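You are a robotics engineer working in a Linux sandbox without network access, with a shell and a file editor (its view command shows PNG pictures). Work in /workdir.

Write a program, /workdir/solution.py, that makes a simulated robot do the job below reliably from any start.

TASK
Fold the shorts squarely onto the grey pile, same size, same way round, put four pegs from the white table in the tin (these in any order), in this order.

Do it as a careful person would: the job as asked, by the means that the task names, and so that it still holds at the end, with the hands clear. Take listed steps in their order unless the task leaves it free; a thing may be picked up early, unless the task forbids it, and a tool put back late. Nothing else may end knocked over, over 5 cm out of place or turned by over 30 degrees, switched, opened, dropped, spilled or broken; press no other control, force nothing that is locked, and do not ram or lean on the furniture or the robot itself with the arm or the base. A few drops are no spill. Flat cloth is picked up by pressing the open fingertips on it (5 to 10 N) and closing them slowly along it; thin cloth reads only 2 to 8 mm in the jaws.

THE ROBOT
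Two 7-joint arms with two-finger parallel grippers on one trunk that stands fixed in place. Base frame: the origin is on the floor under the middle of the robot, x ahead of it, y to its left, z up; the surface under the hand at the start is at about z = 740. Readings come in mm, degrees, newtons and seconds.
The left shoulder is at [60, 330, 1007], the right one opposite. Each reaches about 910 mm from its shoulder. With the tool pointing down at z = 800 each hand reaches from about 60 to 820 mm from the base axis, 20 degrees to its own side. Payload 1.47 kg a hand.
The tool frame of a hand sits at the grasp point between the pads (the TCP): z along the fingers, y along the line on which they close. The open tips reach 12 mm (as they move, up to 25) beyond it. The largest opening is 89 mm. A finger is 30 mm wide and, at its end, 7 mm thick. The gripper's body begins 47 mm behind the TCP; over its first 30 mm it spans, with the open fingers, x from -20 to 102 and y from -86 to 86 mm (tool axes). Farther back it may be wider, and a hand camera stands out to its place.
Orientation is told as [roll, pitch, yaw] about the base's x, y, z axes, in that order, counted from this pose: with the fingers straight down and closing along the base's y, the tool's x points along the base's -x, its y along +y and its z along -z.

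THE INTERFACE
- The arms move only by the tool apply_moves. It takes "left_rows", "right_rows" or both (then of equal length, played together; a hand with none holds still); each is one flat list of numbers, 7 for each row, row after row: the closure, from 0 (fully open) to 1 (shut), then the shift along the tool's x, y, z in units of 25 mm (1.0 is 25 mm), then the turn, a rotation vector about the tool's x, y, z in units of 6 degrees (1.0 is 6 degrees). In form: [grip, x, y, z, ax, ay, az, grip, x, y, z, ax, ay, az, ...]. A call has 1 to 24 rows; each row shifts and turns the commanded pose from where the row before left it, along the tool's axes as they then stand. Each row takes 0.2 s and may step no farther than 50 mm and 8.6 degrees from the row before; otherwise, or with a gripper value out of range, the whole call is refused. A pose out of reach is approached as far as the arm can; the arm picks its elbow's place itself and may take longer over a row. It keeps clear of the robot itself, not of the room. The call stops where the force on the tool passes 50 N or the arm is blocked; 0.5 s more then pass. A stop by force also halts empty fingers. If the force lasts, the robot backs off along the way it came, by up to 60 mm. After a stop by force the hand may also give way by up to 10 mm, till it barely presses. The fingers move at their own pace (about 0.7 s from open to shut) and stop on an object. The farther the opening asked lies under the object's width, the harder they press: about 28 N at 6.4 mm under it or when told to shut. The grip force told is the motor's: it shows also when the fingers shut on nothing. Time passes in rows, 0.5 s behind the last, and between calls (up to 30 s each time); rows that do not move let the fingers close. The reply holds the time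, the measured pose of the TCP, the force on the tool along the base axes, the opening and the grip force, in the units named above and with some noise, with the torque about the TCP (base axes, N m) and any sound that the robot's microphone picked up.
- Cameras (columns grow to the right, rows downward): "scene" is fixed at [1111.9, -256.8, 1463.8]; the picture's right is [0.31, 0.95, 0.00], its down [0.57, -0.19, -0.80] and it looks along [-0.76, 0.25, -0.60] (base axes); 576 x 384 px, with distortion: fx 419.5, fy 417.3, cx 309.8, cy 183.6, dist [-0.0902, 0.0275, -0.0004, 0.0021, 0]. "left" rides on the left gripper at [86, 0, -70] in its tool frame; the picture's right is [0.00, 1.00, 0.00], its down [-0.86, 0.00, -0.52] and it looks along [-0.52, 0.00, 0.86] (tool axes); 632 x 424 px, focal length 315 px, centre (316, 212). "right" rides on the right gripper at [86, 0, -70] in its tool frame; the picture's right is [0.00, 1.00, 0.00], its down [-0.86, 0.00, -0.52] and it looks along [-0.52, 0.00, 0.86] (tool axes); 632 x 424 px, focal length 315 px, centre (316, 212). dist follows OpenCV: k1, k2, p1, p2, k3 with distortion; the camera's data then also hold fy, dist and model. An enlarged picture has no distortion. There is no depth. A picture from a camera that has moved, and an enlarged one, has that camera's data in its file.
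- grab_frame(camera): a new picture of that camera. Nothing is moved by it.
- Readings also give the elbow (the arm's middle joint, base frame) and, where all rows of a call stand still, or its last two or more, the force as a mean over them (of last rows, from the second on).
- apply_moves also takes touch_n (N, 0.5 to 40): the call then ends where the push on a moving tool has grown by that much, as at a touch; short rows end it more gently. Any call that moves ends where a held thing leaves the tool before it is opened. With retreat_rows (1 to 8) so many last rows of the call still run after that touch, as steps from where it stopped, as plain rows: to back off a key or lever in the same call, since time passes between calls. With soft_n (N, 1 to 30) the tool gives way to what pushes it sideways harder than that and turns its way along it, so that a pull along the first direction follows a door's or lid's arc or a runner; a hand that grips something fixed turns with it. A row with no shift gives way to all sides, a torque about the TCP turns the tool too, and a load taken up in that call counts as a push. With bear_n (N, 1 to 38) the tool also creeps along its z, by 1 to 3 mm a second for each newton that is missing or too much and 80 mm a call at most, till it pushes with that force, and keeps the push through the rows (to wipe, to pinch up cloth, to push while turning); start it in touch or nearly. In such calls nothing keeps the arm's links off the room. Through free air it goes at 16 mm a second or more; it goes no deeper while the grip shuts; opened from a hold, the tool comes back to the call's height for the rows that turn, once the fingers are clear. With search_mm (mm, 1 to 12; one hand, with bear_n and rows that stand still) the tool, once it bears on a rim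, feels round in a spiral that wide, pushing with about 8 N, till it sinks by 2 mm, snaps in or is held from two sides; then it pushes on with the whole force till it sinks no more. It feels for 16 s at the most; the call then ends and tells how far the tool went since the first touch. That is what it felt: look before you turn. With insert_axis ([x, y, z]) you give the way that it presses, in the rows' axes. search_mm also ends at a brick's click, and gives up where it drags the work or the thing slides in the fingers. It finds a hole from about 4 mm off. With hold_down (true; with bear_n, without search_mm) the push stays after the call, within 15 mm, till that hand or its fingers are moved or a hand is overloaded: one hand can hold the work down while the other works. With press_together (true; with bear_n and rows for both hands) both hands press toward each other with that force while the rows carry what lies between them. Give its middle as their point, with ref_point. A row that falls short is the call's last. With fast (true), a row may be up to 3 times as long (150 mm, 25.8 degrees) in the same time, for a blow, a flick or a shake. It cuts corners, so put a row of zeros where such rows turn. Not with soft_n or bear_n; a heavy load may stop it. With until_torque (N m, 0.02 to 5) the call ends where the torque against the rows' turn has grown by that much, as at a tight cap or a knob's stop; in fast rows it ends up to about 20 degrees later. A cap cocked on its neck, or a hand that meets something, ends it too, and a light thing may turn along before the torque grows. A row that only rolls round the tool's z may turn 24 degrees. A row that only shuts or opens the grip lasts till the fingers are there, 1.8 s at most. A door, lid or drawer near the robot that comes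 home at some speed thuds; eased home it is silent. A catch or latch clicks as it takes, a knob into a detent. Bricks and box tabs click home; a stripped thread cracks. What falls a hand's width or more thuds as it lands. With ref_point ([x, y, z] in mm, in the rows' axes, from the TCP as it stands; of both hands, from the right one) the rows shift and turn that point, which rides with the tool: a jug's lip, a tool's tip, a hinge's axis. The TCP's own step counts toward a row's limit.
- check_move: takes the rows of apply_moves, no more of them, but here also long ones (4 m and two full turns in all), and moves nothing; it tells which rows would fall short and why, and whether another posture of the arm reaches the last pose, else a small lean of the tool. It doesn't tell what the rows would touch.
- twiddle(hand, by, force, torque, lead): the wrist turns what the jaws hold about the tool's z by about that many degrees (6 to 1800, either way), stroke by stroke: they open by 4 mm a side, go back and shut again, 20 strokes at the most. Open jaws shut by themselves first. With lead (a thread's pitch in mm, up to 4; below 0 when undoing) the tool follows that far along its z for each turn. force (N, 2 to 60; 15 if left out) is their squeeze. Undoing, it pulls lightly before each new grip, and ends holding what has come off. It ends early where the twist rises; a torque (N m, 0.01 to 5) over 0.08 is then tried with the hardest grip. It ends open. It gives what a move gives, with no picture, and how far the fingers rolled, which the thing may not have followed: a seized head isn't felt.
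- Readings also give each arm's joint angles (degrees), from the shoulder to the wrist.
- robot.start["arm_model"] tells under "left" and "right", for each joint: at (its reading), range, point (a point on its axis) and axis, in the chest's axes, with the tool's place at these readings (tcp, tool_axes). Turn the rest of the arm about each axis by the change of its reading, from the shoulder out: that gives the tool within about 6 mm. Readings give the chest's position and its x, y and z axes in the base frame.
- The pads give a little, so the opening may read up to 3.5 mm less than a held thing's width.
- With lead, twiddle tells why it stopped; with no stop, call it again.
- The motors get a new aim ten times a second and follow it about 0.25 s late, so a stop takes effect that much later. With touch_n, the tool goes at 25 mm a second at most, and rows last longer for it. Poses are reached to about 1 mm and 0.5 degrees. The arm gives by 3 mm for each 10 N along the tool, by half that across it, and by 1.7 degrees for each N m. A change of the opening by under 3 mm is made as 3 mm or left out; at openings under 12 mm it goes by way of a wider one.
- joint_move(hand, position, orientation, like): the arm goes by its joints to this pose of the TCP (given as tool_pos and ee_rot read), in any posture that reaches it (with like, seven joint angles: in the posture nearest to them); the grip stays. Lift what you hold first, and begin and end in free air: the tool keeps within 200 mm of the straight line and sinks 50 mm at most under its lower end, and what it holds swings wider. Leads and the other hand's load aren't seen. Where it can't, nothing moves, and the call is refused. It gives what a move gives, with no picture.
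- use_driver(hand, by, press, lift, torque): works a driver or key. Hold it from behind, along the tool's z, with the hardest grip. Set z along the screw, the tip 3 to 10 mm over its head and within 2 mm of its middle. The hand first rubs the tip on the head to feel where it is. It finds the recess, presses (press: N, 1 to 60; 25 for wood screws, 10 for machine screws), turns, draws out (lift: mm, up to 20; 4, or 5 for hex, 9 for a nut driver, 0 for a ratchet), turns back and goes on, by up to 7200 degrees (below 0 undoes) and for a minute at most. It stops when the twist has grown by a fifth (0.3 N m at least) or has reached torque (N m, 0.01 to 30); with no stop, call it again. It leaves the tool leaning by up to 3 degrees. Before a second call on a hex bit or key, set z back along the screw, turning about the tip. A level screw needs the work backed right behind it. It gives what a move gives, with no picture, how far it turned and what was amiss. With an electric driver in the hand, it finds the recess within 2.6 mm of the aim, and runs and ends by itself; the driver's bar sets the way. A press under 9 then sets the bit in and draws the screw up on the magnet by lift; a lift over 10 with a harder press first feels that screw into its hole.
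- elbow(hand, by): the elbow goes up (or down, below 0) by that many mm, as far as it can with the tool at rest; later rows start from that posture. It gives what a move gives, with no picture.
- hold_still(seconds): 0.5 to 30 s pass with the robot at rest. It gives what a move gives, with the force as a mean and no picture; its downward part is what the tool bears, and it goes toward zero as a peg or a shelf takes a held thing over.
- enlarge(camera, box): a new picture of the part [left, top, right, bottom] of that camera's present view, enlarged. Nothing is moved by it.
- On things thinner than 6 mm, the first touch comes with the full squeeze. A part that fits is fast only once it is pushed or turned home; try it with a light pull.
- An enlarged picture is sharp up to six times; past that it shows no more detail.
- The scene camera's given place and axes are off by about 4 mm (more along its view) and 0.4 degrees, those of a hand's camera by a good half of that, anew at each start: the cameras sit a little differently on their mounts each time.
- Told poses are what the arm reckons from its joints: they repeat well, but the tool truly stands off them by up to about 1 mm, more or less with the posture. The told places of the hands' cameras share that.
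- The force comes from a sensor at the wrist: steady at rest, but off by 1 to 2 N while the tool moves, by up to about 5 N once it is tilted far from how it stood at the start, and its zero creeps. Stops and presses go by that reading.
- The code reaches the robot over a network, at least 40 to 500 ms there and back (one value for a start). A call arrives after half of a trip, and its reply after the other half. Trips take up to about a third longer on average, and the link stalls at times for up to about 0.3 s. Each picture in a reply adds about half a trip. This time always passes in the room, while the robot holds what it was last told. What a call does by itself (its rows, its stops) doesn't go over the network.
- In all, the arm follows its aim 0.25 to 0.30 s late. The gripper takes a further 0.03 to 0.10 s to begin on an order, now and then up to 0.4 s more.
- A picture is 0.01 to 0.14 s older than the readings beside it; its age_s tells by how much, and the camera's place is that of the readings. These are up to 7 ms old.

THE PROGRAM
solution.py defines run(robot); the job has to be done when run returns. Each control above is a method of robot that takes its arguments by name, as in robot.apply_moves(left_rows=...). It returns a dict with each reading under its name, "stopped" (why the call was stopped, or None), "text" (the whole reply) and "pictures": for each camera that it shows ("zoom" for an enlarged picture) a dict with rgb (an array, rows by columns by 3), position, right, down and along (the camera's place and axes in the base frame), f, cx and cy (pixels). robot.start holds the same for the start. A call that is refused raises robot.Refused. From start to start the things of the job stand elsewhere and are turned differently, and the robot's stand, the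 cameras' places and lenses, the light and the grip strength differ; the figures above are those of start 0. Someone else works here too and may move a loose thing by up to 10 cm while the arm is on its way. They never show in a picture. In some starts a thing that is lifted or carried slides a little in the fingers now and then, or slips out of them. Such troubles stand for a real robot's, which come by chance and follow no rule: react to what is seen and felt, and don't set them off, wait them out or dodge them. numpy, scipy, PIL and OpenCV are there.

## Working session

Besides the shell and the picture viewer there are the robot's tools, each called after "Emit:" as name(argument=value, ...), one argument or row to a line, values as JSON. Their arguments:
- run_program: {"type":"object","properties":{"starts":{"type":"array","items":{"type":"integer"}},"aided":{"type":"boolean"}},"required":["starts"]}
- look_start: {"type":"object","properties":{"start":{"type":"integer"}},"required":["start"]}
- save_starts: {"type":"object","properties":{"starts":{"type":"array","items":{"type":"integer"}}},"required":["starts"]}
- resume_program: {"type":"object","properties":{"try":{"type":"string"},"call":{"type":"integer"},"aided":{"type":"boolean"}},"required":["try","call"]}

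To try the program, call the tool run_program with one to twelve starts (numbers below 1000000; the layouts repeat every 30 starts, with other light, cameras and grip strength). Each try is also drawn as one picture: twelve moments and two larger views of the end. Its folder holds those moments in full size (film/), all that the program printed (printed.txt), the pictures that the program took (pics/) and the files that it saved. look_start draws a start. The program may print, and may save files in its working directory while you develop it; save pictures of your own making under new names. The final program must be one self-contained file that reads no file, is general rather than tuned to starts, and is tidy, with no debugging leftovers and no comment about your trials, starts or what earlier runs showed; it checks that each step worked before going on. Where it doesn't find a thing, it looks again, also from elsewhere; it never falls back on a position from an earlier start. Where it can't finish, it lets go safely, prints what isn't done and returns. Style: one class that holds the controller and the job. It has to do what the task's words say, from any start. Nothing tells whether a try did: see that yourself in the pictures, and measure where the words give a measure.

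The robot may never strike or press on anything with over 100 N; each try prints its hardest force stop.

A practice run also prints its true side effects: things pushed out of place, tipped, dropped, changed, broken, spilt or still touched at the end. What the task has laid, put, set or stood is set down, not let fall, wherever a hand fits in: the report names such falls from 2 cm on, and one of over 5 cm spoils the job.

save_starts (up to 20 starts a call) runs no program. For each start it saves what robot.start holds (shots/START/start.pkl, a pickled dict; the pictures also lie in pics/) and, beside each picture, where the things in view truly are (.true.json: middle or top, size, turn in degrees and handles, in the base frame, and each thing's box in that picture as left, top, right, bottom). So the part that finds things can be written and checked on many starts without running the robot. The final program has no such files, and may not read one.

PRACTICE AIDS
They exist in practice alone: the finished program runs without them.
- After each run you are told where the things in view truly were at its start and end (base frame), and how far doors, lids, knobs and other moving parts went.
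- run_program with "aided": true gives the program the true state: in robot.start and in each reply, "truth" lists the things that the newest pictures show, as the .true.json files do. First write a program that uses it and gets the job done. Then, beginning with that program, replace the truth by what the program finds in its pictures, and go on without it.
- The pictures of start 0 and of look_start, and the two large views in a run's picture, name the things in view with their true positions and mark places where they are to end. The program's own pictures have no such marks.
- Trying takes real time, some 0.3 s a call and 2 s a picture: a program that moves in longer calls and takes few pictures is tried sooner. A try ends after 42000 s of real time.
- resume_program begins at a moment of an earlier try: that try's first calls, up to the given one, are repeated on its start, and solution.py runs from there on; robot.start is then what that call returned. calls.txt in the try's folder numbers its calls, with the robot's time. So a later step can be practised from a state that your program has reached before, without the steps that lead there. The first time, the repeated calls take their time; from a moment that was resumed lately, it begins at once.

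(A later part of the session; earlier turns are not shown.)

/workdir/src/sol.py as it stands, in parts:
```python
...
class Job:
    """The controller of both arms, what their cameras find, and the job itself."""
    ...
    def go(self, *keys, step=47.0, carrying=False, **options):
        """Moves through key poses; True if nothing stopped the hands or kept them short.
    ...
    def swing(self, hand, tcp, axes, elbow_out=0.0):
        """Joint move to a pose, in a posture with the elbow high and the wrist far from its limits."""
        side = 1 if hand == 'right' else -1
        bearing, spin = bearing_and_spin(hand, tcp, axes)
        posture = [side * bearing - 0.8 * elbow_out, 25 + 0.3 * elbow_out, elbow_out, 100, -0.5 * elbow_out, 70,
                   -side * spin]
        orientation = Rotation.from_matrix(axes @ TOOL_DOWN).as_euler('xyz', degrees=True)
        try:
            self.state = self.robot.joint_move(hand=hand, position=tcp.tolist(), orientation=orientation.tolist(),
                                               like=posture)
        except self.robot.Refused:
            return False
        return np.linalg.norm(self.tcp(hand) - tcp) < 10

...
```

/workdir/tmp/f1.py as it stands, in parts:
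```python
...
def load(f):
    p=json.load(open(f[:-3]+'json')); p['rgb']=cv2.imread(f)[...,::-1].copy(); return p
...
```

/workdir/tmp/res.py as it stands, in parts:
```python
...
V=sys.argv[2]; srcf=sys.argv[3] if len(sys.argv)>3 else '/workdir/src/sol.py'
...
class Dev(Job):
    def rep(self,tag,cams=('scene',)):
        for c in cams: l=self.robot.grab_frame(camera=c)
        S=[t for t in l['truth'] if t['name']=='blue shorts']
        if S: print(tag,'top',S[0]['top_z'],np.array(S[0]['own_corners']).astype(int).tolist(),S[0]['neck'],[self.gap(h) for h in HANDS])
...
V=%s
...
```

```bash
cd /workdir && cat tmp/u.py && cat tmp/w.py && cat tmp/res.py && for r in 027 035 050; do python tmp/u.py $r; done; cat tmp/ends.py | head -20; ls runs | tail -30
```

```text
# measures unaided tries: tmp/ends.py holds the true end poses copied from the report
import sys,glob,json,cv2,numpy as np
sys.path.insert(0,'/workdir/src'); sys.path.insert(0,'/workdir/tmp')
from sol import *
from ends import E
class R: start={'left_finger_gap':89,'right_finger_gap':89}
j=Job(R); tiles=[]; tiles1=[]; half=np.array([139,158.5])
def load(f):
    p=json.load(open(f[:-3]+'json')); p['rgb']=cv2.imread(f)[...,::-1].copy(); return p
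def crop(p,v,c,yaw,z,w,h):
    im=j.warp(v,p['rgb'],z); Rm=turn('z',yaw)[:2,:2]
    A=Rm@np.array([[0,-1],[-1,0.]]); b=c-MAP_ORIGIN-A@[w/2,h/2]
    return cv2.warpAffine(im,np.c_[A,b],(w,h),flags=cv2.INTER_LINEAR|cv2.WARP_INVERSE_MAP)[...,::-1].copy()
for d in sorted(sum((glob.glob(f'runs/{a}_*') for a in sys.argv[1:]),[])):
    st=int(d.split('start')[1]); (x,y,a),pts=E[st]; c,yaw=np.array([x,y],float),a+90
    fs=sorted(glob.glob(d+'/pics/*.png'))[3:]; cams=''.join(f.split('_')[-1][0] for f in fs); k=cams.index('lrrr')
    p=load(fs[k+3]); v=j.sort_pixels(p,'right'); o=to_frame(j.cloth_outline([v],PILE_TOP+10),c,yaw)
    f=lambda p:(np.concatenate([-p.min(0),p.max(0)])-np.tile(half,2)).round().astype(int)
    P=to_frame(np.array(pts),c,yaw)
    print(str(st).ljust(7),'L%-2d'%(st%30),'outline n,r,f,l',f(o),'size',(np.ptp(o,axis=0)-2*half).round(),'true corners r,f,l',f(P)[1:],P.round().astype(int).tolist())
    t=crop(p,v,c,yaw,PILE_TOP+10,390,360); cv2.rectangle(t,(195-158,180-139),(195+158,180+139),(0,255,255),1); cv2.putText(t,f'{st} L{st%30}',(4,16),0,0.55,(0,0,255),2); tiles.append(t)
    p=load(fs[k]); v=j.sort_pixels(p,'left'); o=j.cloth_outline([v],TABLE+10)
    t=cv2.resize(crop(p,v,(o.min(0)+o.max(0))/2,0,TABLE+12,420,540),(280,360)); tiles1.append(t)
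rows=[np.hstack([a,b]) for a,b in zip(tiles1,tiles)]
while len(rows)%3: rows.append(rows[0]*0)
cv2.imwrite('tmp/a.png',np.vstack([np.hstack(rows[i:i+3]) for i in range(0,len(rows),3)]))
# measures aided resumes that end with misfit(): first fold and final fold against the true pile
import sys,glob,json,pickle,cv2,numpy as np
sys.path.insert(0,'/workdir/src')
from sol import *
class R: start={'left_finger_gap':89,'right_finger_gap':89}
j=Job(R); rows=[]; half=np.array([139,158.5])
def crop(p,v,c,yaw,z,w,h):
    im=j.warp(v,p['rgb'],z); Rm=turn('z',yaw)[:2,:2]
    A=Rm@np.array([[0,-1],[-1,0.]]); b=c-MAP_ORIGIN-A@[w/2,h/2]
    return cv2.warpAffine(im,np.c_[A,b],(w,h),flags=cv2.INTER_LINEAR|cv2.WARP_INVERSE_MAP)[...,::-1].copy()
for d in sorted(sum((glob.glob(f'runs/{a}_*') for a in sys.argv[1:]),[])):
    p,T,_=pickle.load(open(sorted(glob.glob(d+'/misfit_right*.pkl'))[-1],'rb'))
    G=[t for t in T if t['name']=='folded grey shorts']; S=[t for t in T if t['name']=='blue shorts'][0]
    if not G: G=[t for f in glob.glob(d+'/*.pkl') for t in pickle.load(open(f,'rb'))[1] or [] if t['name']=='folded grey shorts']
    G=max(G,key=lambda t:t['centre'][2]); c,yaw=np.array(G['centre'][:2]),G['yaw']+90
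    v=j.sort_pixels(p,'right'); o=to_frame(j.cloth_outline([v],PILE_TOP+10),c,yaw)
    print(d[5:],'n,r,f,l',(np.concatenate([-o.min(0),o.max(0)])-np.tile(half,2)).round(),'size',(np.ptp(o,axis=0)-2*half).round(),'top',S['top_z'],to_frame(S['own_corners'],c,yaw).round().astype(int).tolist(),to_frame(S['neck'],c,yaw).round())
    t=crop(p,v,c,yaw,PILE_TOP+10,390,360); cv2.rectangle(t,(195-158,180-139),(195+158,180+139),(0,255,255),1); cv2.putText(t,d[5:],(4,16),0,0.55,(0,0,255),2)
    p=pickle.load(open(sorted(glob.glob(d+'/measure_for_pile_left*.pkl'))[-1],'rb'))[0]; v=j.sort_pixels(p,'left'); o=j.cloth_outline([v],TABLE+10)
    rows.append(np.hstack([cv2.resize(crop(p,v,(o.min(0)+o.max(0))/2,0,TABLE+12,420,540),(280,360)),t]))
while len(rows)%2: rows.append(rows[0]*0)
cv2.imwrite('tmp/a.png',np.vstack([np.hstack(rows[i:i+2]) for i in range(0,len(rows),2)]))
# resume build: second fold from the end of the first one. usage: res.py RUNDIR "dict(...)" [source]
import sys,glob,json,cv2,numpy as np
sys.path.insert(0,'/workdir/src')
from sol import *
V=sys.argv[2]; srcf=sys.argv[3] if len(sys.argv)>3 else '/workdir/src/sol.py'
class R: start={'left_finger_gap':89,'right_finger_gap':89}
j=Job(R)
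def load(f):
    p=json.load(open(f[:-3]+'json')); p['rgb']=cv2.imread(f)[...,::-1].copy(); return p
fs=sorted(glob.glob(sys.argv[1]+'/pics/*.png'))[3:]; cams=''.join(f.split('_')[-1][0] for f in fs); k=cams.index('lrrr')
S=j.find_flat_shorts([j.sort_pixels(load(fs[k-2]),'left'),j.sort_pixels(load(fs[k-1]),'right')])
dev='''
class Dev(Job):
    def rep(self,tag,cams=('scene',)):
        for c in cams: l=self.robot.grab_frame(camera=c)
        S=[t for t in l['truth'] if t['name']=='blue shorts']
        if S: print(tag,'top',S[0]['top_z'],np.array(S[0]['own_corners']).astype(int).tolist(),S[0]['neck'],[self.gap(h) for h in HANDS])
    def go(self,*keys,**k):
        if V.get('split') and len(keys)==15:
            self.rep('over')
            for i in range(0,15,3):
                r=Job.go(self,*keys[i:i+3],**k); self.rep('lay')
            return r
        return Job.go(self,*keys,**k)
    def follow_pile(self):
        if V.get('split'): self.rep('carried')
        Job.follow_pile(self)
    def run(self):
        self.opening={h:24.0 for h in HANDS}
        self.shorts={'centre':np.array(%r),'yaw':%r}
        self.fold_onto_pile(self.measure_for_pile(place_in(self.shorts,240,-150,0)))
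        print(self.misfit().round()); self.rep('end')
V=%s
'''%(S['centre'].tolist(),S['yaw'],V)
open('/workdir/solution.py','w').write(open(srcf).read()+dev+'\nVAR={}\n'+open('/workdir/src/wrap.py').read())
s=''.join(l.split()[3][0] for l in open(sys.argv[1]+'/calls.txt')); print('resume at',s.index('ajjagg')+1)
123750  L0  outline n,r,f,l [ 1 -8  5  0] size [ 7. -8.] true corners r,f,l [-6  7 -7] [[29, -131], [78, -153], [146, -48], [137, -25], [140, 151]]
250773  L3  outline n,r,f,l [ -7 -13   8   5] size [ 1. -9.] true corners r,f,l [-13   8  -6] [[19, -103], [83, -145], [147, -42], [142, -14], [144, 152]]
378802  L22 outline n,r,f,l [ 9  3 -1  1] size [8. 4.] true corners r,f,l [ 4  2 -8] [[18, -124], [66, -163], [141, -27], [113, -39], [120, 151]]
691776  L6  outline n,r,f,l [-3  8  8  0] size [4. 8.] true corners r,f,l [ 8  3 -7] [[22, -144], [67, -166], [139, -40], [142, -19], [135, 151]]
699188  L8  outline n,r,f,l [  3 -10   0  -4] size [  3. -15.] true corners r,f,l [-14   0 -10] [[31, -136], [83, -145], [139, -51], [132, -26], [136, 148]]
727625  L5  outline n,r,f,l [10  8 -4  3] size [ 6. 11.] true corners r,f,l [ 4 -4 -1] [[18, -133], [54, -162], [135, -40], [122, -21], [114, 157]]
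834467  L17 outline n,r,f,l [ -3 -23  -1   1] size [ -4. -22.] true corners r,f,l [-24   0   1] [[44, -127], [85, -134], [139, -37], [137, -26], [136, 160]]
873013  L13 outline n,r,f,l [-6 -5 11 -2] size [ 5. -7.] true corners r,f,l [ -3   9 -10] [[42, -141], [76, -156], [148, -50], [144, -19], [145, 149]]
931032  L12 outline n,r,f,l [ 19  -3 -22 -10] size [ -3. -14.] true corners r,f,l [ -4 -19 -16] [[34, -137], [81, -154], [120, -50], [111, -43], [113, 142]]
954190  L10 outline n,r,f,l [  3 -15  -1  -4] size [  3. -19.] true corners r,f,l [-18  -5 -10] [[-3, -114], [79, -141], [133, -47], [130, -38], [134, 148]]
119067  L27 outline n,r,f,l [10 -2  7  1] size [17. -1.] true corners r,f,l [-2 12 -6] [[21, -134], [68, -157], [151, -18], [120, -41], [125, 153]]
15978   L18 outline n,r,f,l [-9 -6  9 -8] size [  0. -14.] true corners r,f,l [ -8   4 -20] [[32, -147], [78, -150], [140, -61], [132, -36], [143, 138]]
182047  L7  outline n,r,f,l [ 4  3 -5 -2] size [-1.  1.] true corners r,f,l [ 0 -4 -5] [[25, -149], [72, -159], [135, -46], [133, -15], [126, 154]]
232109  L29 outline n,r,f,l [  3  11  -3 -11] size [-0.  1.] true corners r,f,l [ 11  -1 -11] [[19, -170], [67, -141], [138, -36], [135, -47], [133, 147]]
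254306  L26 outline n,r,f,l [ 7 -7 -1 10] size [5. 3.] true corners r,f,l [-5 -4 10] [[46, -129], [76, -154], [130, -24], [135, -13], [118, 169]]
290578  L28 outline n,r,f,l [  7 -11  -7 -11] size [ -0. -22.] true corners r,f,l [-20  -7 -15] [[13, -129], [78, -139], [132, -43], [126, -47], [127, 144]]
625414  L4  outline n,r,f,l [ 0 -4  0  8] size [-0.  3.] true corners r,f,l [-1  4 -8] [[57, -157], [75, -143], [143, -6], [127, -44], [124, 151]]
649059  L9  outline n,r,f,l [ -8 -13   2   7] size [-6. -5.] true corners r,f,l [-9  0  2] [[37, -135], [83, -149], [139, -38], [137, -18], [133, 161]]
748481  L11 outline n,r,f,l [ 15  -7 -14  -4] size [  1. -11.] true corners r,f,l [-17 -14  -9] [[32, -142], [72, -141], [86, -40], [125, -35], [118, 150]]
974534  L14 outline n,r,f,l [-5 -6  7 11] size [3. 6.] true corners r,f,l [-1 10  0] [[37, -136], [76, -158], [149, -37], [143, 1], [136, 158]]
142610  L20 outline n,r,f,l [ 2 -3  1 -5] size [ 3. -8.] true corners r,f,l [-7  5 -3] [[7, -118], [79, -151], [144, -36], [125, -33], [129, 155]]
178013  L23 outline n,r,f,l [-3 -7  1 -5] size [ -1. -12.] true corners r,f,l [-11   3  -9] [[49, -143], [83, -148], [142, -50], [136, -28], [137, 149]]
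200176  L16 outline n,r,f,l [  7 -12  -8   2] size [ -1. -10.] true corners r,f,l [-20  -5   0] [[45, -126], [85, -138], [134, -37], [125, -26], [120, 159]]
5301    L21 outline n,r,f,l [ 0  1 -2 -2] size [-2. -1.] true corners r,f,l [ 0  2 -4] [[21, -133], [80, -158], [141, -39], [125, -32], [131, 154]]
594084  L24 outline n,r,f,l [ 7  2 -2  0] size [6. 2.] true corners r,f,l [ 6  5 -4] [[-2, -123], [68, -165], [144, -39], [130, -28], [125, 155]]
723655  L25 outline n,r,f,l [  0 -20   7  25] size [7. 5.] true corners r,f,l [-20   9  27] [[33, -138], [83, -125], [148, -6], [131, 4], [114, 185]]
828061  L1  outline n,r,f,l [ -1  -1   8 -12] size [  7. -12.] true corners r,f,l [ -2   6 -18] [[37, -130], [78, -156], [140, -58], [134, -36], [145, 141]]
841575  L15 outline n,r,f,l [ 3 -4  3 18] size [ 6. 14.] true corners r,f,l [-2  8 10] [[35, -134], [75, -157], [147, -29], [132, 2], [125, 168]]
867122  L2  outline n,r,f,l [ -2   8   3 -12] size [ 1. -4.] true corners r,f,l [  3   6 -13] [[18, -147], [76, -162], [145, -35], [127, -46], [125, 146]]
962689  L19 outline n,r,f,l [ -3   7  12 -10] size [ 9. -3.] true corners r,f,l [  2   5 -23] [[25, -149], [77, -161], [142, -65], [144, -32], [144, 135]]
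E={954190:((595,-395,-86),[(600,-509),(684,-530),(731,-433),(727,-424),(718,-238)]),
873013:((529,-502,-91),[(569,-644),(602,-659),(676,-555),(673,-524),(677,-356)]),
727625:((481,-393,-93),[(492,-527),(526,-558),(614,-440),(602,-420),(603,-242)]),
123750:((631,-443,-88),[(665,-573),(714,-593),(779,-486),(769,-463),(766,-287)]),
250773:((528,-334,-95),[(538,-438),(598,-486),(671,-389),(668,-360),(685,-195)]),
378802:((618,-296,-87),[(642,-419),(692,-455),(760,-316),(733,-329),(730,-139)]),
691776:((532,-345,-88),[(559,-488),(605,-509),(672,-380),(675,-359),(662,-189)]),
931032:((571,-351,-87),[(612,-486),(660,-501),(693,-395),(684,-388),(676,-203)]),
834467:((574,-502,-89),[(620,-628),(661,-635),(714,-537),(711,-526),(707,-340)]),
699188:((529,-407,-90),[(560,-543),(612,-552),(668,-458),(661,-433),(665,-259)]),
254306:((631,-437,-95),[(666,-570),(693,-597),(758,-472),(764,-462),(763,-279)]),
232109:((634,-388,-88),[(659,-557),(706,-527),(773,-419),(771,-430),(762,-236)]),
290578:((559,-358,-88),[(576,-486),(642,-494),(692,-396),(687,-401),(681,-210)]),
15978:((593,-451,-90),[(625,-598),(671,-601),(733,-512),(725,-487),(736,-313)]),
625414:((568,-356,-88),[(630,-511),(648,-496),(711,-357),(696,-396),(687,-201)]),
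974534:((477,-402,-88),[(519,-537),(558,-557),(627,-434),(620,-396),(607,-239)]),
119067:((474,-288,-93),[(488,-423),(534,-448),(624,-314),(592,-335),(607,-142)]),
748481:((678,-402,-89),[(712,-543),(752,-542),(765,-440),(804,-435),(793,-250)]),
182047:((571,-456,-88),[(601,-604),(648,-612),(708,-497),(704,-466),(692,-298)]),
649059:((479,-458,-89),[(518,-592),(565,-606),(619,-494),(616,-474),(609,-295)]),
035_start254306
035_start290578
035_start625414
035_start649059
035_start748481
035_start974534
036_start748481
037_start119067
038_start290578
039_start974534
040_start625414
041_start290578
042_start119067
043_start974534
044_start290578
045_start119067
046_start748481
047_start931032
048_start748481
049_start748481
050_start142610
050_start178013
050_start200176
050_start5301
050_start594084
050_start723655
050_start828061
050_start841575
050_start867122
050_start962689
```

View /workdir/tmp/a.png

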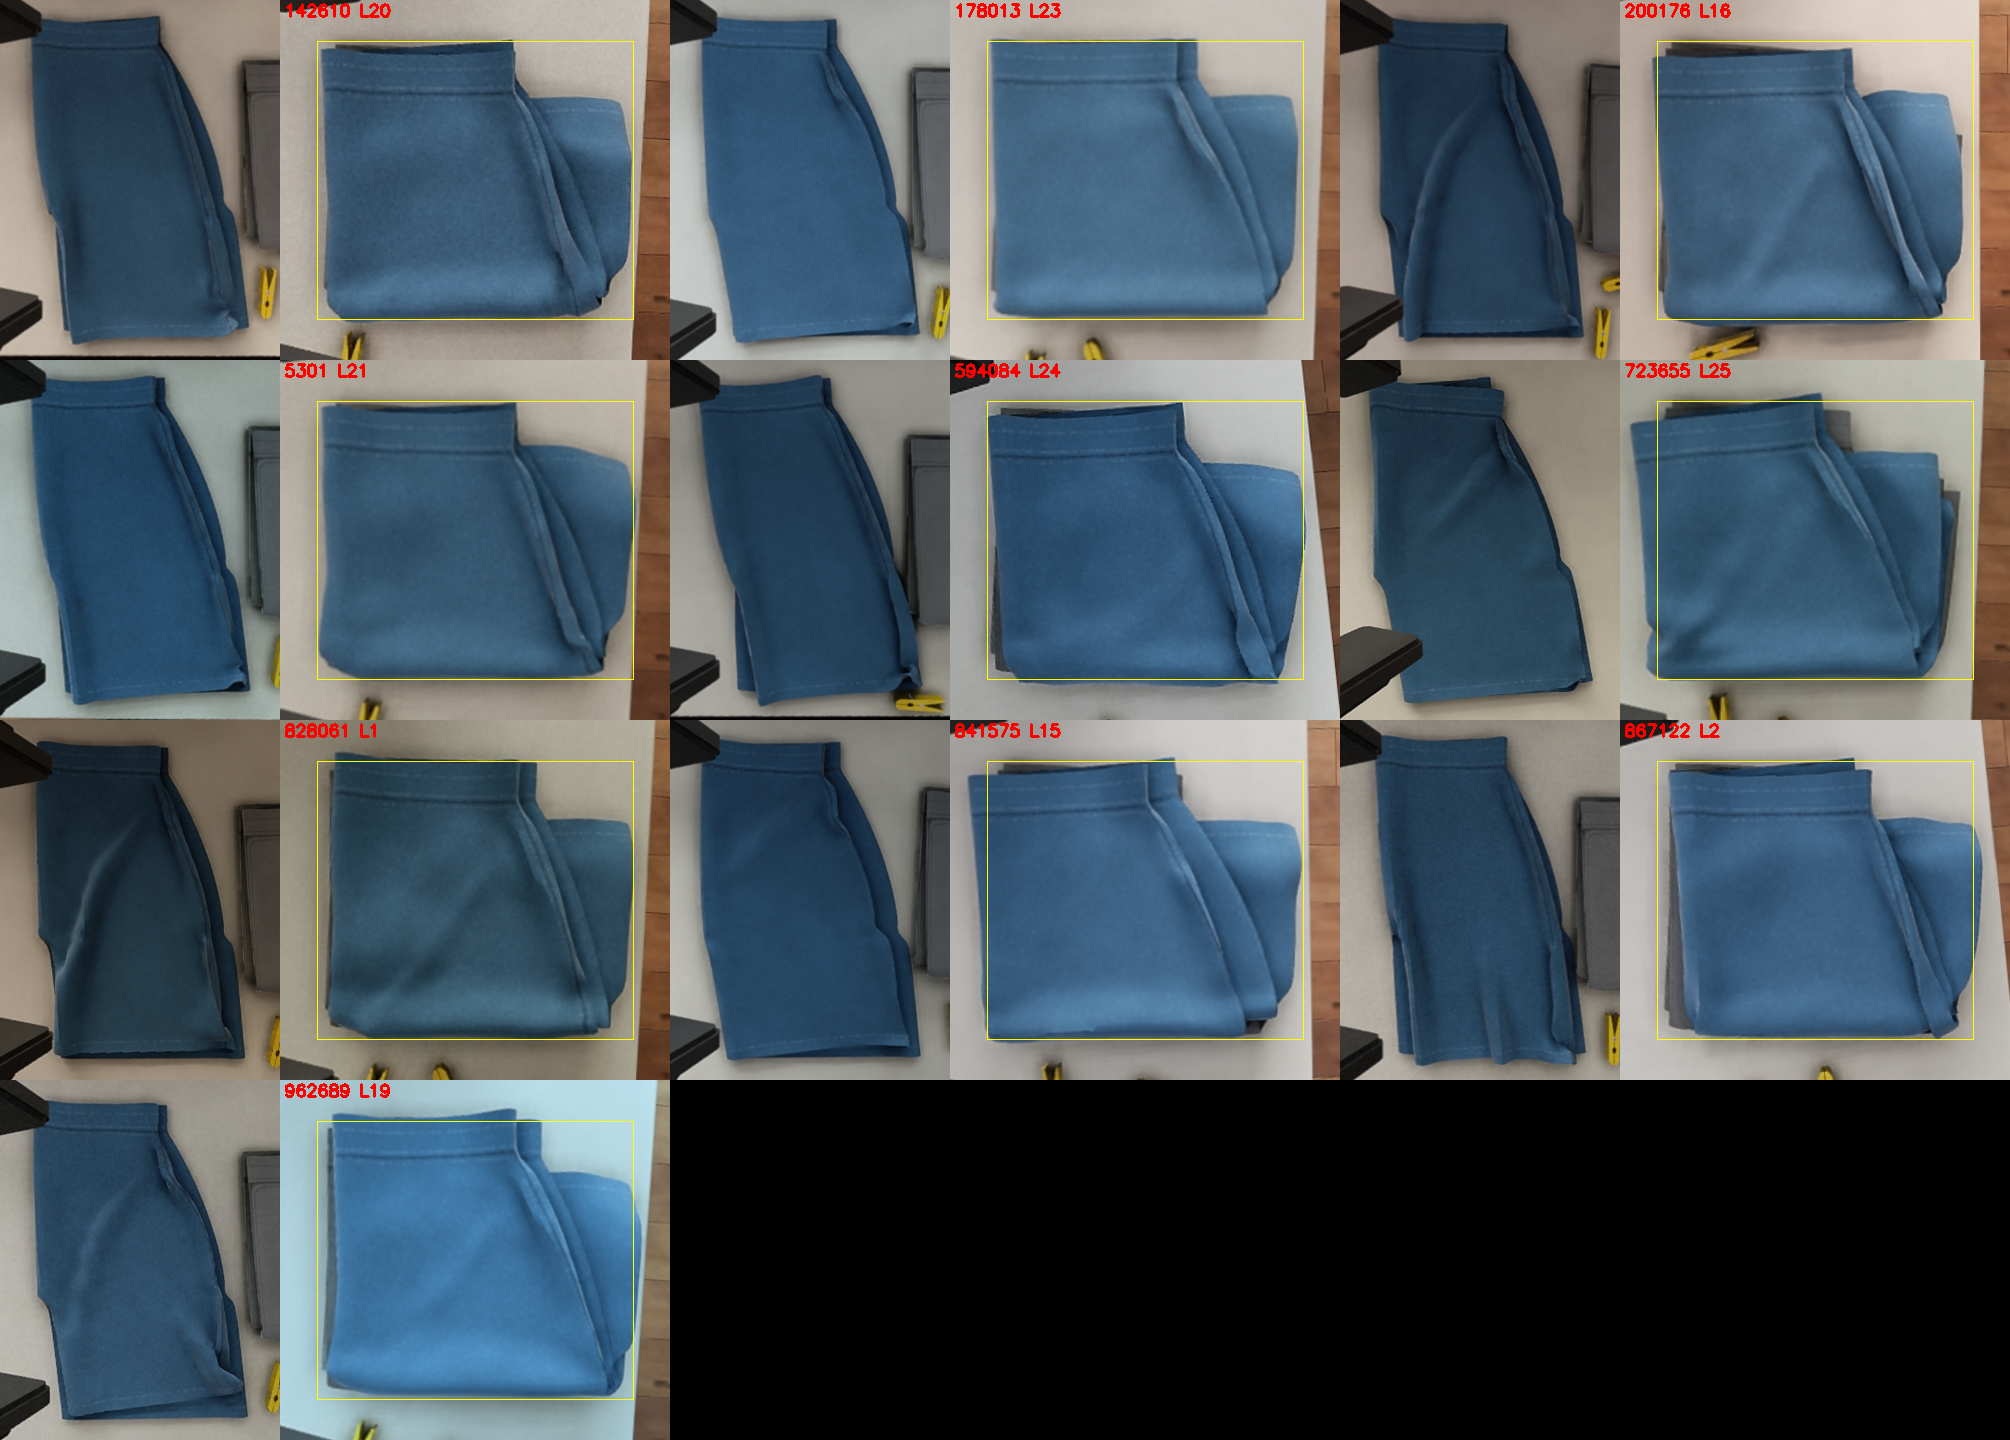

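```bash
cd /workdir && cat src/wrap.py; python - <<'E'
import glob,json,cv2,numpy as np
ims=[]
ds=sorted(glob.glob('runs/027_*')+glob.glob('runs/035_*')+glob.glob('runs/050_*'),key=lambda d:int(d.split('start')[1])%30)
for d in ds:
    f=sorted(glob.glob(d+'/pics/*scene.png'))[0]
    p=json.load(open(f[:-3]+'json'))
    im=cv2.imread(f); st=int(d.split('start')[1])
    print(st%30,np.round(p['position']),round(p['f']),im.shape)
    im=cv2.resize(im,(384,256)); cv2.putText(im,str(st%30),(4,20),0,0.7,(0,0,255),2); ims.append(im)
cv2.imwrite('tmp/b.png',np.vstack([np.hstack(ims[i:i+5]) for i in range(0,30,5)]))
E
```

```text
# ======== development wrapper
import pickle, time, traceback
class Proxy:
    def __init__(s, r):
        s.r=r; s.start=r.start; s.Refused=r.Refused; s.f=open('log.txt','w'); s.n=0; s.tag=''
    def log(s,*a): print(*a,file=s.f,flush=True)
    def __getattr__(s,name):
        fn=getattr(s.r,name)
        def call(**kw):
            s.n+=1
            who='>'.join(f.name for f in traceback.extract_stack()[:-1] if 'solution' in f.filename and f.name not in ('run','go','look','swing','travel','<listcomp>','<dictcomp>','inner'))[-40:]
            try: l=fn(**kw)
            except s.Refused as e: s.log(f'[{s.n}] {who} REFUSED',e); raise
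            if name=='grab_frame':
                pickle.dump((l['pictures'][kw['camera']],l.get('truth'),s.last.get(kw['camera']+'_finger_gap') if hasattr(s,'last') and isinstance(s.last,dict) else 89),open(f"{who.split('>')[-1]}_{kw['camera']}_{s.n}.pkl",'wb'))
                s.log(f'[{s.n}] {who} pic',kw['camera'])
                for S in l.get('truth') or []:
                    if S['name']=='blue shorts': s.log('      T shorts',np.array(S['own_corners']).astype(int).tolist(),S['neck'],S['top_z'])
                    elif S['name'] in('tin','peg','folded grey shorts'): s.log('      T',S['name'][:6],S['centre'],S['yaw'],S['tilt'])
                return l
            if 'left_tool_pos' not in l: s.log(f'[{s.n}] {who} {name}',l['text'][:300]); return l
            s.last=l
            hs=[h for h in HANDS if h+'_rows' in kw or kw.get('hand')==h]
            def tip(h):
                R=Rotation.from_euler('xyz',l[h+'_ee_rot'],degrees=True).as_matrix()@TOOL_DOWN
                return np.round(np.array(l[h+'_tool_pos'])+tip_offset(R)).astype(int).tolist()
            s.log(f"[{s.n}] {who} {'JM ' if name=='joint_move' else ''}t={l['time']:.1f}",(l['stopped'] or '')[:90],*[f"| {h[0]} {tip(h)} f={np.round(l[h+'_ft_force']).astype(int).tolist()} gap={l[h+'_finger_gap']} q={np.round(l[h+'_joint angles']).astype(int).tolist()}".replace(', ',',') for h in hs],*[f'!! {k[:11]}: {str(v)[:120]}' for k,v in l.items() if 'reach' in k or 'sound' in k or 'heard' in k])
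            return l
        return call
    last=None
def brief(v):
    if isinstance(v,dict): return {k:brief(x) for k,x in v.items() if k not in('outline',)}
    if isinstance(v,(list,tuple)): return [brief(x) for x in v]
    if isinstance(v,np.ndarray): return np.round(v,1).tolist()
    return round(float(v),1) if isinstance(v,(float,np.floating)) else v
def traced(cls,names):
    for n in names:
        if not hasattr(cls,n): continue
        def mk(n,f):
            def inner(self,*a,**k):
                r=f(self,*a,**k); self.robot.log('   =',n,brief(r)); return r
            return inner
        setattr(cls,n,mk(n,getattr(cls,n)))
def run(robot):
    p=Proxy(robot); st,v=VAR.get(tuple(robot.start['left_tool_pos'][:2]),(None,{})); p.log('start',st,v)
    cls=type('D',(Dev if 'Dev' in globals() else Job,),{'V':v})
    traced(cls,['find_flat_shorts','find_tin','find_pile','corner_grip','side_grip','touches_tin','measure_for_pile','loose_pegs','misfit','pick_peg','set_down','take_crease'])
    cls(p).run()
0 [ 757.  656. 1505.] 363 (384, 576, 3)
1 [1116. -102. 1626.] 470 (384, 576, 3)
2 [1076. -371. 1507.] 412 (384, 576, 3)
3 [1161. -360. 1645.] 381 (384, 576, 3)
4 [1152.  362. 1425.] 481 (384, 576, 3)
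5 [1249.  105. 1891.] 510 (384, 576, 3)
6 [1136.    6. 1552.] 412 (384, 576, 3)
7 [1001.  -68. 1659.] 431 (384, 576, 3)
8 [ 966.   74. 1589.] 460 (384, 576, 3)
9 [ 821.  -66. 1664.] 464 (384, 576, 3)
10 [1101.  -76. 1653.] 445 (384, 576, 3)
11 [1289. -201. 1406.] 436 (384, 576, 3)
12 [1165.   58. 1648.] 442 (384, 576, 3)
13 [ 816.  322. 1635.] 507 (384, 576, 3)
14 [1368.  322. 1665.] 510 (384, 576, 3)
15 [ 872. -273. 1632.] 457 (384, 576, 3)
16 [1127.  442. 1368.] 445 (384, 576, 3)
17 [ 927.  123. 1709.] 476 (384, 576, 3)
18 [ 998.  802. 1776.] 510 (384, 576, 3)
19 [1298.  247. 1771.] 510 (384, 576, 3)
20 [1082.  251. 1600.] 431 (384, 576, 3)
21 [ 723. -660. 1517.] 452 (384, 576, 3)
22 [ 956. -548. 1426.] 415 (384, 576, 3)
23 [1015. -387. 1505.] 456 (384, 576, 3)
24 [ 771.  792. 1587.] 367 (384, 576, 3)
25 [1107.  -11. 1564.] 457 (384, 576, 3)
26 [ 950.  431. 1593.] 409 (384, 576, 3)
27 [1215. -127. 1489.] 394 (384, 576, 3)
28 [1253.  411. 1476.] 418 (384, 576, 3)
29 [1190.  207. 1453.] 458 (384, 576, 3)
```

View /workdir/tmp/b.png

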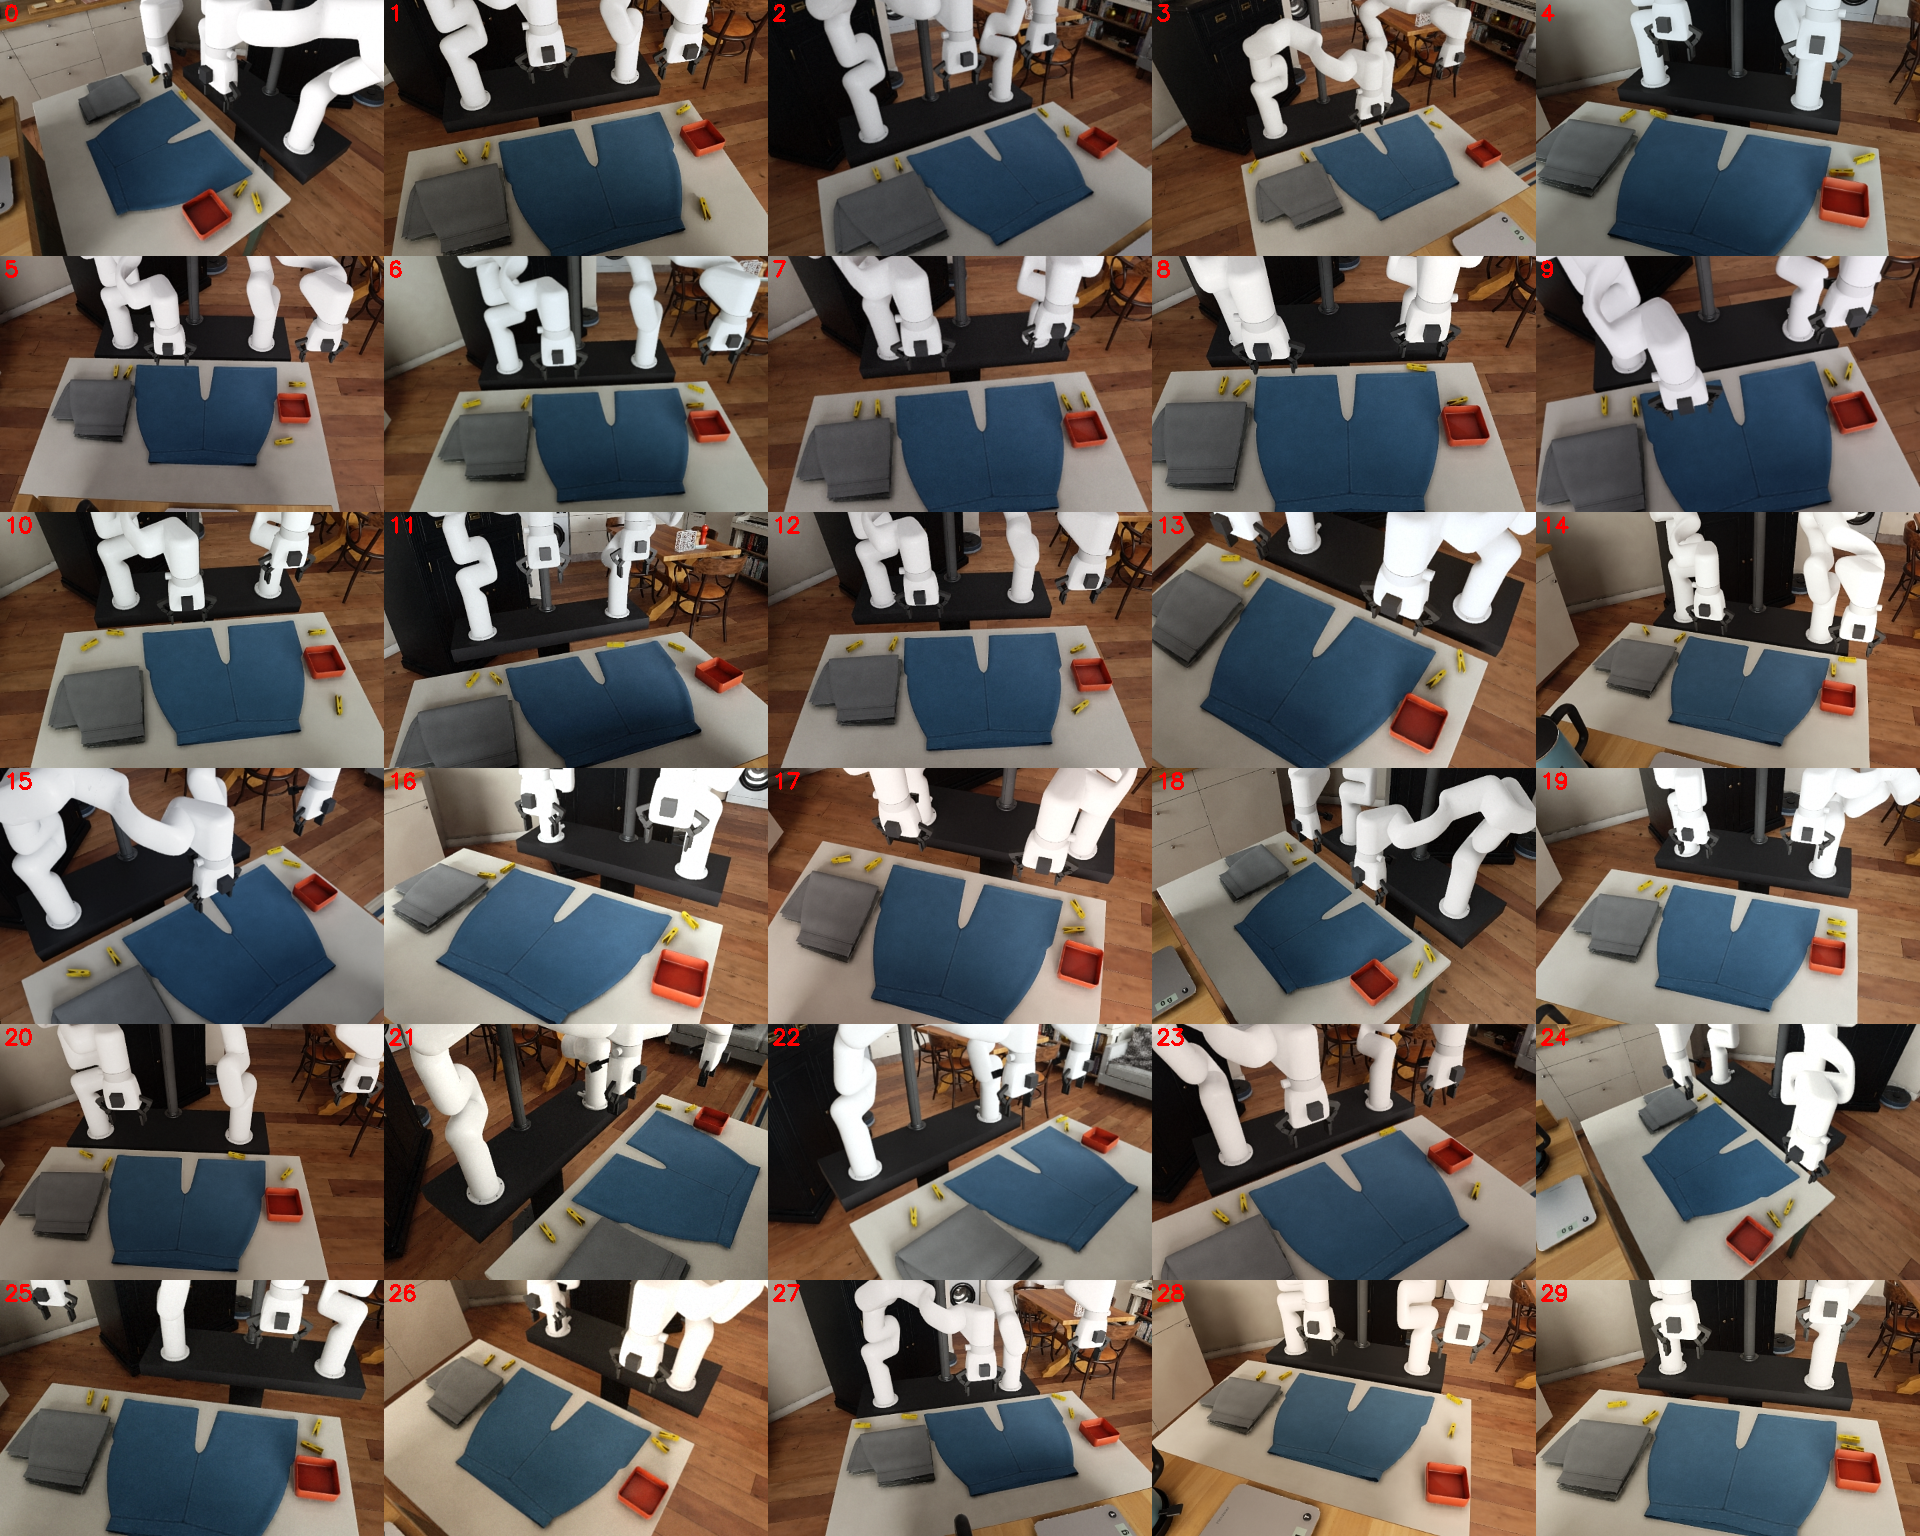

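```bash
cd /workdir && cp src/sol.py src/try.py && python - <<'E'
s=open('tmp/res.py').read()
s=s.replace("r=Job.go(self,*keys[i:i+3],**k); self.rep('lay')","r=Job.go(self,*keys[i:i+3],**k); self.rep('lay',V.get('cams',('scene',)))")
s=s.replace("self.rep('over')","self.rep('over',V.get('cams',('scene',)))")
open('tmp/res.py','w').write(s)
E
python tmp/res.py runs/050_start723655 "dict(split=1,cams=('left','right','scene'))" src/try.py
```

```text
resume at 34
```

Emit:
resume_program(
  try="050_start723655",
  call=34,
  aided=true,
)

```text
start 723655: the program ran to its end; ended at 127 s after 47 calls; force stops 0; side effects: none; picture: runs/051_start723655/film.png
truly, at the start (base frame, mm): blue shorts middle [613.0, -130.0, 742.0], its own corners (two of the hem, then the upper outer ends) [[375.0, 188.0, 745.0], [375.0, -447.0, 745.0], [855.0, -328.0, 746.0], [854.0, 65.0, 750.0]], the middle of its top edge [855.0, -130.0, 742.0], 100% lying open; peg middle [487.0, 227.0, 748.0], turned 67.0 degrees; peg tin top [610.0, 227.0, 744.0], turned -90.0 degrees; peg middle [391.0, -579.0, 748.0], turned -165.0 degrees; peg middle [399.0, 251.0, 748.0], turned -19.0 degrees; peg middle [414.0, -508.0, 748.0], turned 10.0 degrees; tin middle [610.0, 227.0, 763.0], turned -90.0 degrees; folded grey shorts middle [623.0, -601.0, 764.0], turned -88.0 degrees; folded grey shorts middle [629.0, -595.0, 748.0], turned -90.0 degrees
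truly, at the end (base frame, mm): blue shorts middle [598.0, -554.0, 780.0], its own corners (two of the hem, then the upper outer ends) [[632.0, -720.0, 773.0], [687.0, -722.0, 774.0], [753.0, -601.0, 776.0], [737.0, -596.0, 795.0]], the middle of its top edge [732.0, -411.0, 766.0], 31% lying open; peg middle [487.0, 227.0, 748.0], turned 67.0 degrees; peg tin top [613.0, 254.0, 744.0], turned -90.0 degrees; peg middle [391.0, -579.0, 748.0], turned -165.0 degrees; peg middle [465.0, 304.0, 748.0], turned -22.0 degrees; peg middle [414.0, -508.0, 748.0], turned 10.0 degrees; folded grey shorts middle [623.0, -601.0, 764.0], turned -88.0 degrees; folded grey shorts middle [629.0, -595.0, 748.0], turned -90.0 degrees; tin middle [613.0, 254.0, 762.0], turned -90.0 degrees
carried top 1161.0 [[669, -599, 996], [696, -635, 988], [742, -556, 889], [755, -533, 909]] [656.0, -418.0, 802.0] [9.3, 7.5]
over top 1155.0 [[775, -579, 993], [799, -617, 982], [853, -540, 881], [864, -517, 899]] [765.0, -396.0, 799.0] [8.7, 7.5]
lay top 1101.0 [[762, -601, 937], [791, -635, 926], [843, -555, 829], [850, -532, 847]] [760.0, -405.0, 745.0] [8.7, 7.5]
lay top 1061.0 [[730, -629, 897], [758, -659, 885], [820, -571, 792], [823, -550, 810]] [764.0, -405.0, 741.0] [8.7, 7.5]
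lay top 1025.0 [[704, -652, 862], [730, -678, 849], [795, -586, 763], [795, -569, 782]] [769.0, -407.0, 741.0] [8.7, 7.5]
lay top 939.0 [[633, -717, 778], [701, -710, 773], [790, -584, 765], [779, -570, 791]] [763.0, -398.0, 745.0] [8.7, 7.5]
lay top 833.0 [[632, -720, 773], [687, -721, 774], [754, -601, 776], [738, -597, 794]] [732.0, -410.0, 771.0] [8.4, 7.5]
[ 20. -14. -10.  19.]
end top 799.0 [[632, -720, 773], [687, -722, 774], [753, -601, 776], [737, -596, 795]] [732.0, -411.0, 766.0] [88.7, 88.7]
```

```bash
cd /workdir && cp src/sol.py solution.py && ls runs/051_start723655 runs/051_start723655/pics && cut -c1-260 runs/051_start723655/log.txt | grep -v '  T ' | tail -45; python - <<'E'
import glob,cv2,numpy as np
fs=sorted(glob.glob('/workdir/runs/051_start723655/pics/*.png'))
print([f.split('/')[-1] for f in fs])
fs=fs[-20:-2]
ims=[cv2.resize(cv2.imread(f),(632,424)) for f in fs]
cv2.imwrite('/workdir/tmp/b.png',cv2.resize(np.vstack([np.hstack(ims[i:i+3]) for i in range(0,18,3)]),None,fx=0.8,fy=0.8))
E
```

```text
runs/051_start723655:
calls.txt
film
film.png
follow_pile_right_13.pkl
log.txt
measure_for_pile_left_4.pkl
measure_for_pile_right_5.pkl
misfit_right_46.pkl
pics
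printed.txt
rep_left_15.pkl
rep_left_19.pkl
rep_left_23.pkl
rep_left_27.pkl
rep_left_31.pkl
rep_left_35.pkl
rep_right_16.pkl
rep_right_20.pkl
rep_right_24.pkl
rep_right_28.pkl
rep_right_32.pkl
rep_right_36.pkl
rep_scene_12.pkl
rep_scene_17.pkl
rep_scene_21.pkl
rep_scene_25.pkl
rep_scene_29.pkl
rep_scene_33.pkl
rep_scene_37.pkl
rep_scene_47.pkl
solution.py

runs/051_start723655/pics:
050_left.json
050_left.png
051_right.json
051_right.png
061_scene.json
061_scene.png
062_right.json
062_right.png
064_left.json
064_left.png
065_right.json
065_right.png
066_scene.json
066_scene.png
068_left.json
068_left.png
069_right.json
069_right.png
070_scene.json
070_scene.png
072_left.json
072_left.png
073_right.json
073_right.png
074_scene.json
074_scene.png
076_left.json
076_left.png
077_right.json
077_right.png
078_scene.json
078_scene.png
080_left.json
080_left.png
081_right.json
081_right.png
082_scene.json
082_scene.png
084_left.json
084_left.png
085_right.json
085_right.png
086_scene.json
086_scene.png
097_right.json
097_right.png
098_scene.json
098_scene.png
[6] fold_onto_pile>take_crease>pinch t=84.5  | l [589,-31,782] f=[0,0,0] gap=78.0 q=[23,44,15,81,-13,57,-47] | r [597,-256,781] f=[0,0,0] gap=78.0 q=[10,26,-2,111,1,44,95]
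[7] fold_onto_pile>take_crease>pinch t=85.6  | l [591,-32,749] f=[0,0,0] gap=78.0 q=[24,48,14,81,-14,53,-46] | r [598,-255,750] f=[0,0,0] gap=78.0 q=[10,29,-2,111,1,39,95]
[8] fold_onto_pile>take_crease>pinch t=87.1  | l [591,-32,737] f=[-1,0,4] gap=78.3 q=[24,49,14,81,-14,52,-46] | r [598,-255,736] f=[-1,0,3] gap=78.0 q=[10,31,-2,111,2,38,95]
[9] fold_onto_pile>take_crease>pinch t=90.5  | l [593,-34,746] f=[1,-1,9] gap=9.9 q=[24,48,14,81,-14,52,-46] | r [601,-254,745] f=[0,1,10] gap=8.1 q=[10,30,-2,111,2,38,95]
   = take_crease 130.8
[10] fold_onto_pile t=93.9  | l [592,6,1042] f=[0,-1,-1] gap=9.6 q=[22,35,17,53,-10,93,-52] | r [600,-214,1042] f=[0,1,-1] gap=8.1 q=[14,15,-3,81,0,84,100]
[11] fold_onto_pile t=97.2  | l [561,-363,989] f=[1,-2,0] gap=9.3 q=[50,54,9,48,-12,34,6] | r [669,-507,1118] f=[0,1,-2] gap=7.5 q=[2,11,-12,86,-25,60,53]
[12] fold_onto_pile>follow_pile>rep pic scene
[13] fold_onto_pile>follow_pile>follow_pile pic right
   = find_pile {'centre': [629.0, -596.1], 'yaw': 1.8, 'size': [272.0, 310.0]}
[14] fold_onto_pile t=100.4  | l [684,-350,983] f=[3,-4,1] gap=8.7 q=[44,74,10,34,-14,1,1] | r [790,-490,1111] f=[-2,3,-4] gap=7.5 q=[0,35,-10,56,-21,60,51]
[15] fold_onto_pile>rep pic left
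[16] fold_onto_pile>rep pic right
[17] fold_onto_pile>rep pic scene
[18] fold_onto_pile t=102.2  | l [661,-368,926] f=[3,-4,2] gap=8.7 q=[47,78,6,32,-12,2,5] | r [768,-508,1058] f=[-2,4,-4] gap=7.5 q=[0,32,-11,66,-22,57,52]
[19] fold_onto_pile>rep pic left
[20] fold_onto_pile>rep pic right
[21] fold_onto_pile>rep pic scene
[22] fold_onto_pile t=104.0  | l [626,-391,887] f=[3,-4,2] gap=8.7 q=[50,81,4,33,-12,1,7] | r [732,-533,1018] f=[-2,3,-4] gap=7.5 q=[-1,25,-12,83,-24,48,54]
[23] fold_onto_pile>rep pic left
[24] fold_onto_pile>rep pic right
[25] fold_onto_pile>rep pic scene
[26] fold_onto_pile t=105.8  | l [587,-412,848] f=[3,-4,2] gap=8.7 q=[53,82,1,35,-10,-1,10] | r [694,-552,982] f=[-2,3,-4] gap=7.5 q=[-2,20,-14,97,-27,38,56]
[27] fold_onto_pile>rep pic left
[28] fold_onto_pile>rep pic right
[29] fold_onto_pile>rep pic scene
[30] fold_onto_pile t=108.0  | l [555,-427,818] f=[3,-7,1] gap=8.7 q=[53,85,9,33,-16,2,-3] | r [631,-616,899] f=[-2,6,-2] gap=7.5 q=[-12,26,-13,95,-11,46,52]
[31] fold_onto_pile>rep pic left
[32] fold_onto_pile>rep pic right
[33] fold_onto_pile>rep pic scene
[34] fold_onto_pile t=110.5  | l [515,-445,788] f=[1,-7,0] gap=8.4 q=[56,88,8,31,-23,2,-14] | r [521,-673,800] f=[0,8,0] gap=7.5 q=[-26,30,-12,102,8,49,46]
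[35] fold_onto_pile>rep pic left
[36] fold_onto_pile>rep pic right
[37] fold_onto_pile>rep pic scene
[38] fold_onto_pile>release_crease t=113.9  | l [487,-444,865] f=[0,0,0] gap=31.9 q=[60,67,-1,56,-24,-3,-3] | r [487,-677,878] f=[0,0,0] gap=31.6 q=[-26,19,-14,104,5,58,46]
[39] fold_onto_pile>release_crease t=115.5  | l [508,-440,796] f=[0,0,0] gap=10.4 q=[56,80,8,41,-24,5,-12] | r [511,-673,801] f=[0,0,0] gap=9.3 q=[-28,28,-11,104,7,49,47]
[40] fold_onto_pile>release_crease t=117.0  | l [508,-441,780] f=[-1,0,2] gap=10.4 q=[57,84,4,38,-24,-2,-9] | r [511,-673,786] f=[0,0,1] gap=9.3 q=[-28,30,-10,104,7,47,46]
[41] fold_onto_pile>release_crease t=118.6  | l [508,-439,831] f=[0,0,0] gap=10.4 q=[55,76,12,40,-24,14,-16] | r [511,-673,840] f=[0,0,0] gap=9.3 q=[-27,25,-11,102,6,54,47]
[42] fold_onto_pile>release_crease t=119.9  | l [493,-439,788] f=[0,0,0] gap=10.4 q=[56,79,10,41,-24,11,-14] | r [496,-673,794] f=[0,0,1] gap=9.3 q=[-28,27,-11,107,7,47,45]
[43] fold_onto_pile>release_crease t=121.3  | l [493,-440,773] f=[-1,-1,2] gap=10.4 q=[56,81,9,41,-24,7,-13] | r [496,-673,784] f=[-1,2,5] gap=9.3 q=[-28,28,-11,108,7,45,45]
[44] fold_onto_pile>release_crease t=123.2  | l [493,-439,832] f=[0,0,0] gap=10.4 q=[55,74,14,40,-22,20,-17] | r [495,-675,836] f=[0,0,0] gap=9.3 q=[-27,23,-12,105,6,52,46]
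[45] misfit t=126.1  | l [534,-25,956] f=[0,0,0] gap=88.7 q=[28,24,11,83,-4,73,-5] | r [629,-556,1082] f=[1,0,1] gap=88.7 q=[-5,24,-12,66,-16,84,74]
[46] misfit pic right
   = misfit [19.7, -14.0, -9.8, 19.0]
[47] rep pic scene
['050_left.png', '051_right.png', '061_scene.png', '062_right.png', '064_left.png', '065_right.png', '066_scene.png', '068_left.png', '069_right.png', '070_scene.png', '072_left.png', '073_right.png', '074_scene.png', '076_left.png', '077_right.png', '078_scene.png', '080_left.png', '081_right.png', '082_scene.png', '084_left.png', '085_right.png', '086_scene.png', '097_right.png', '098_scene.png']
```

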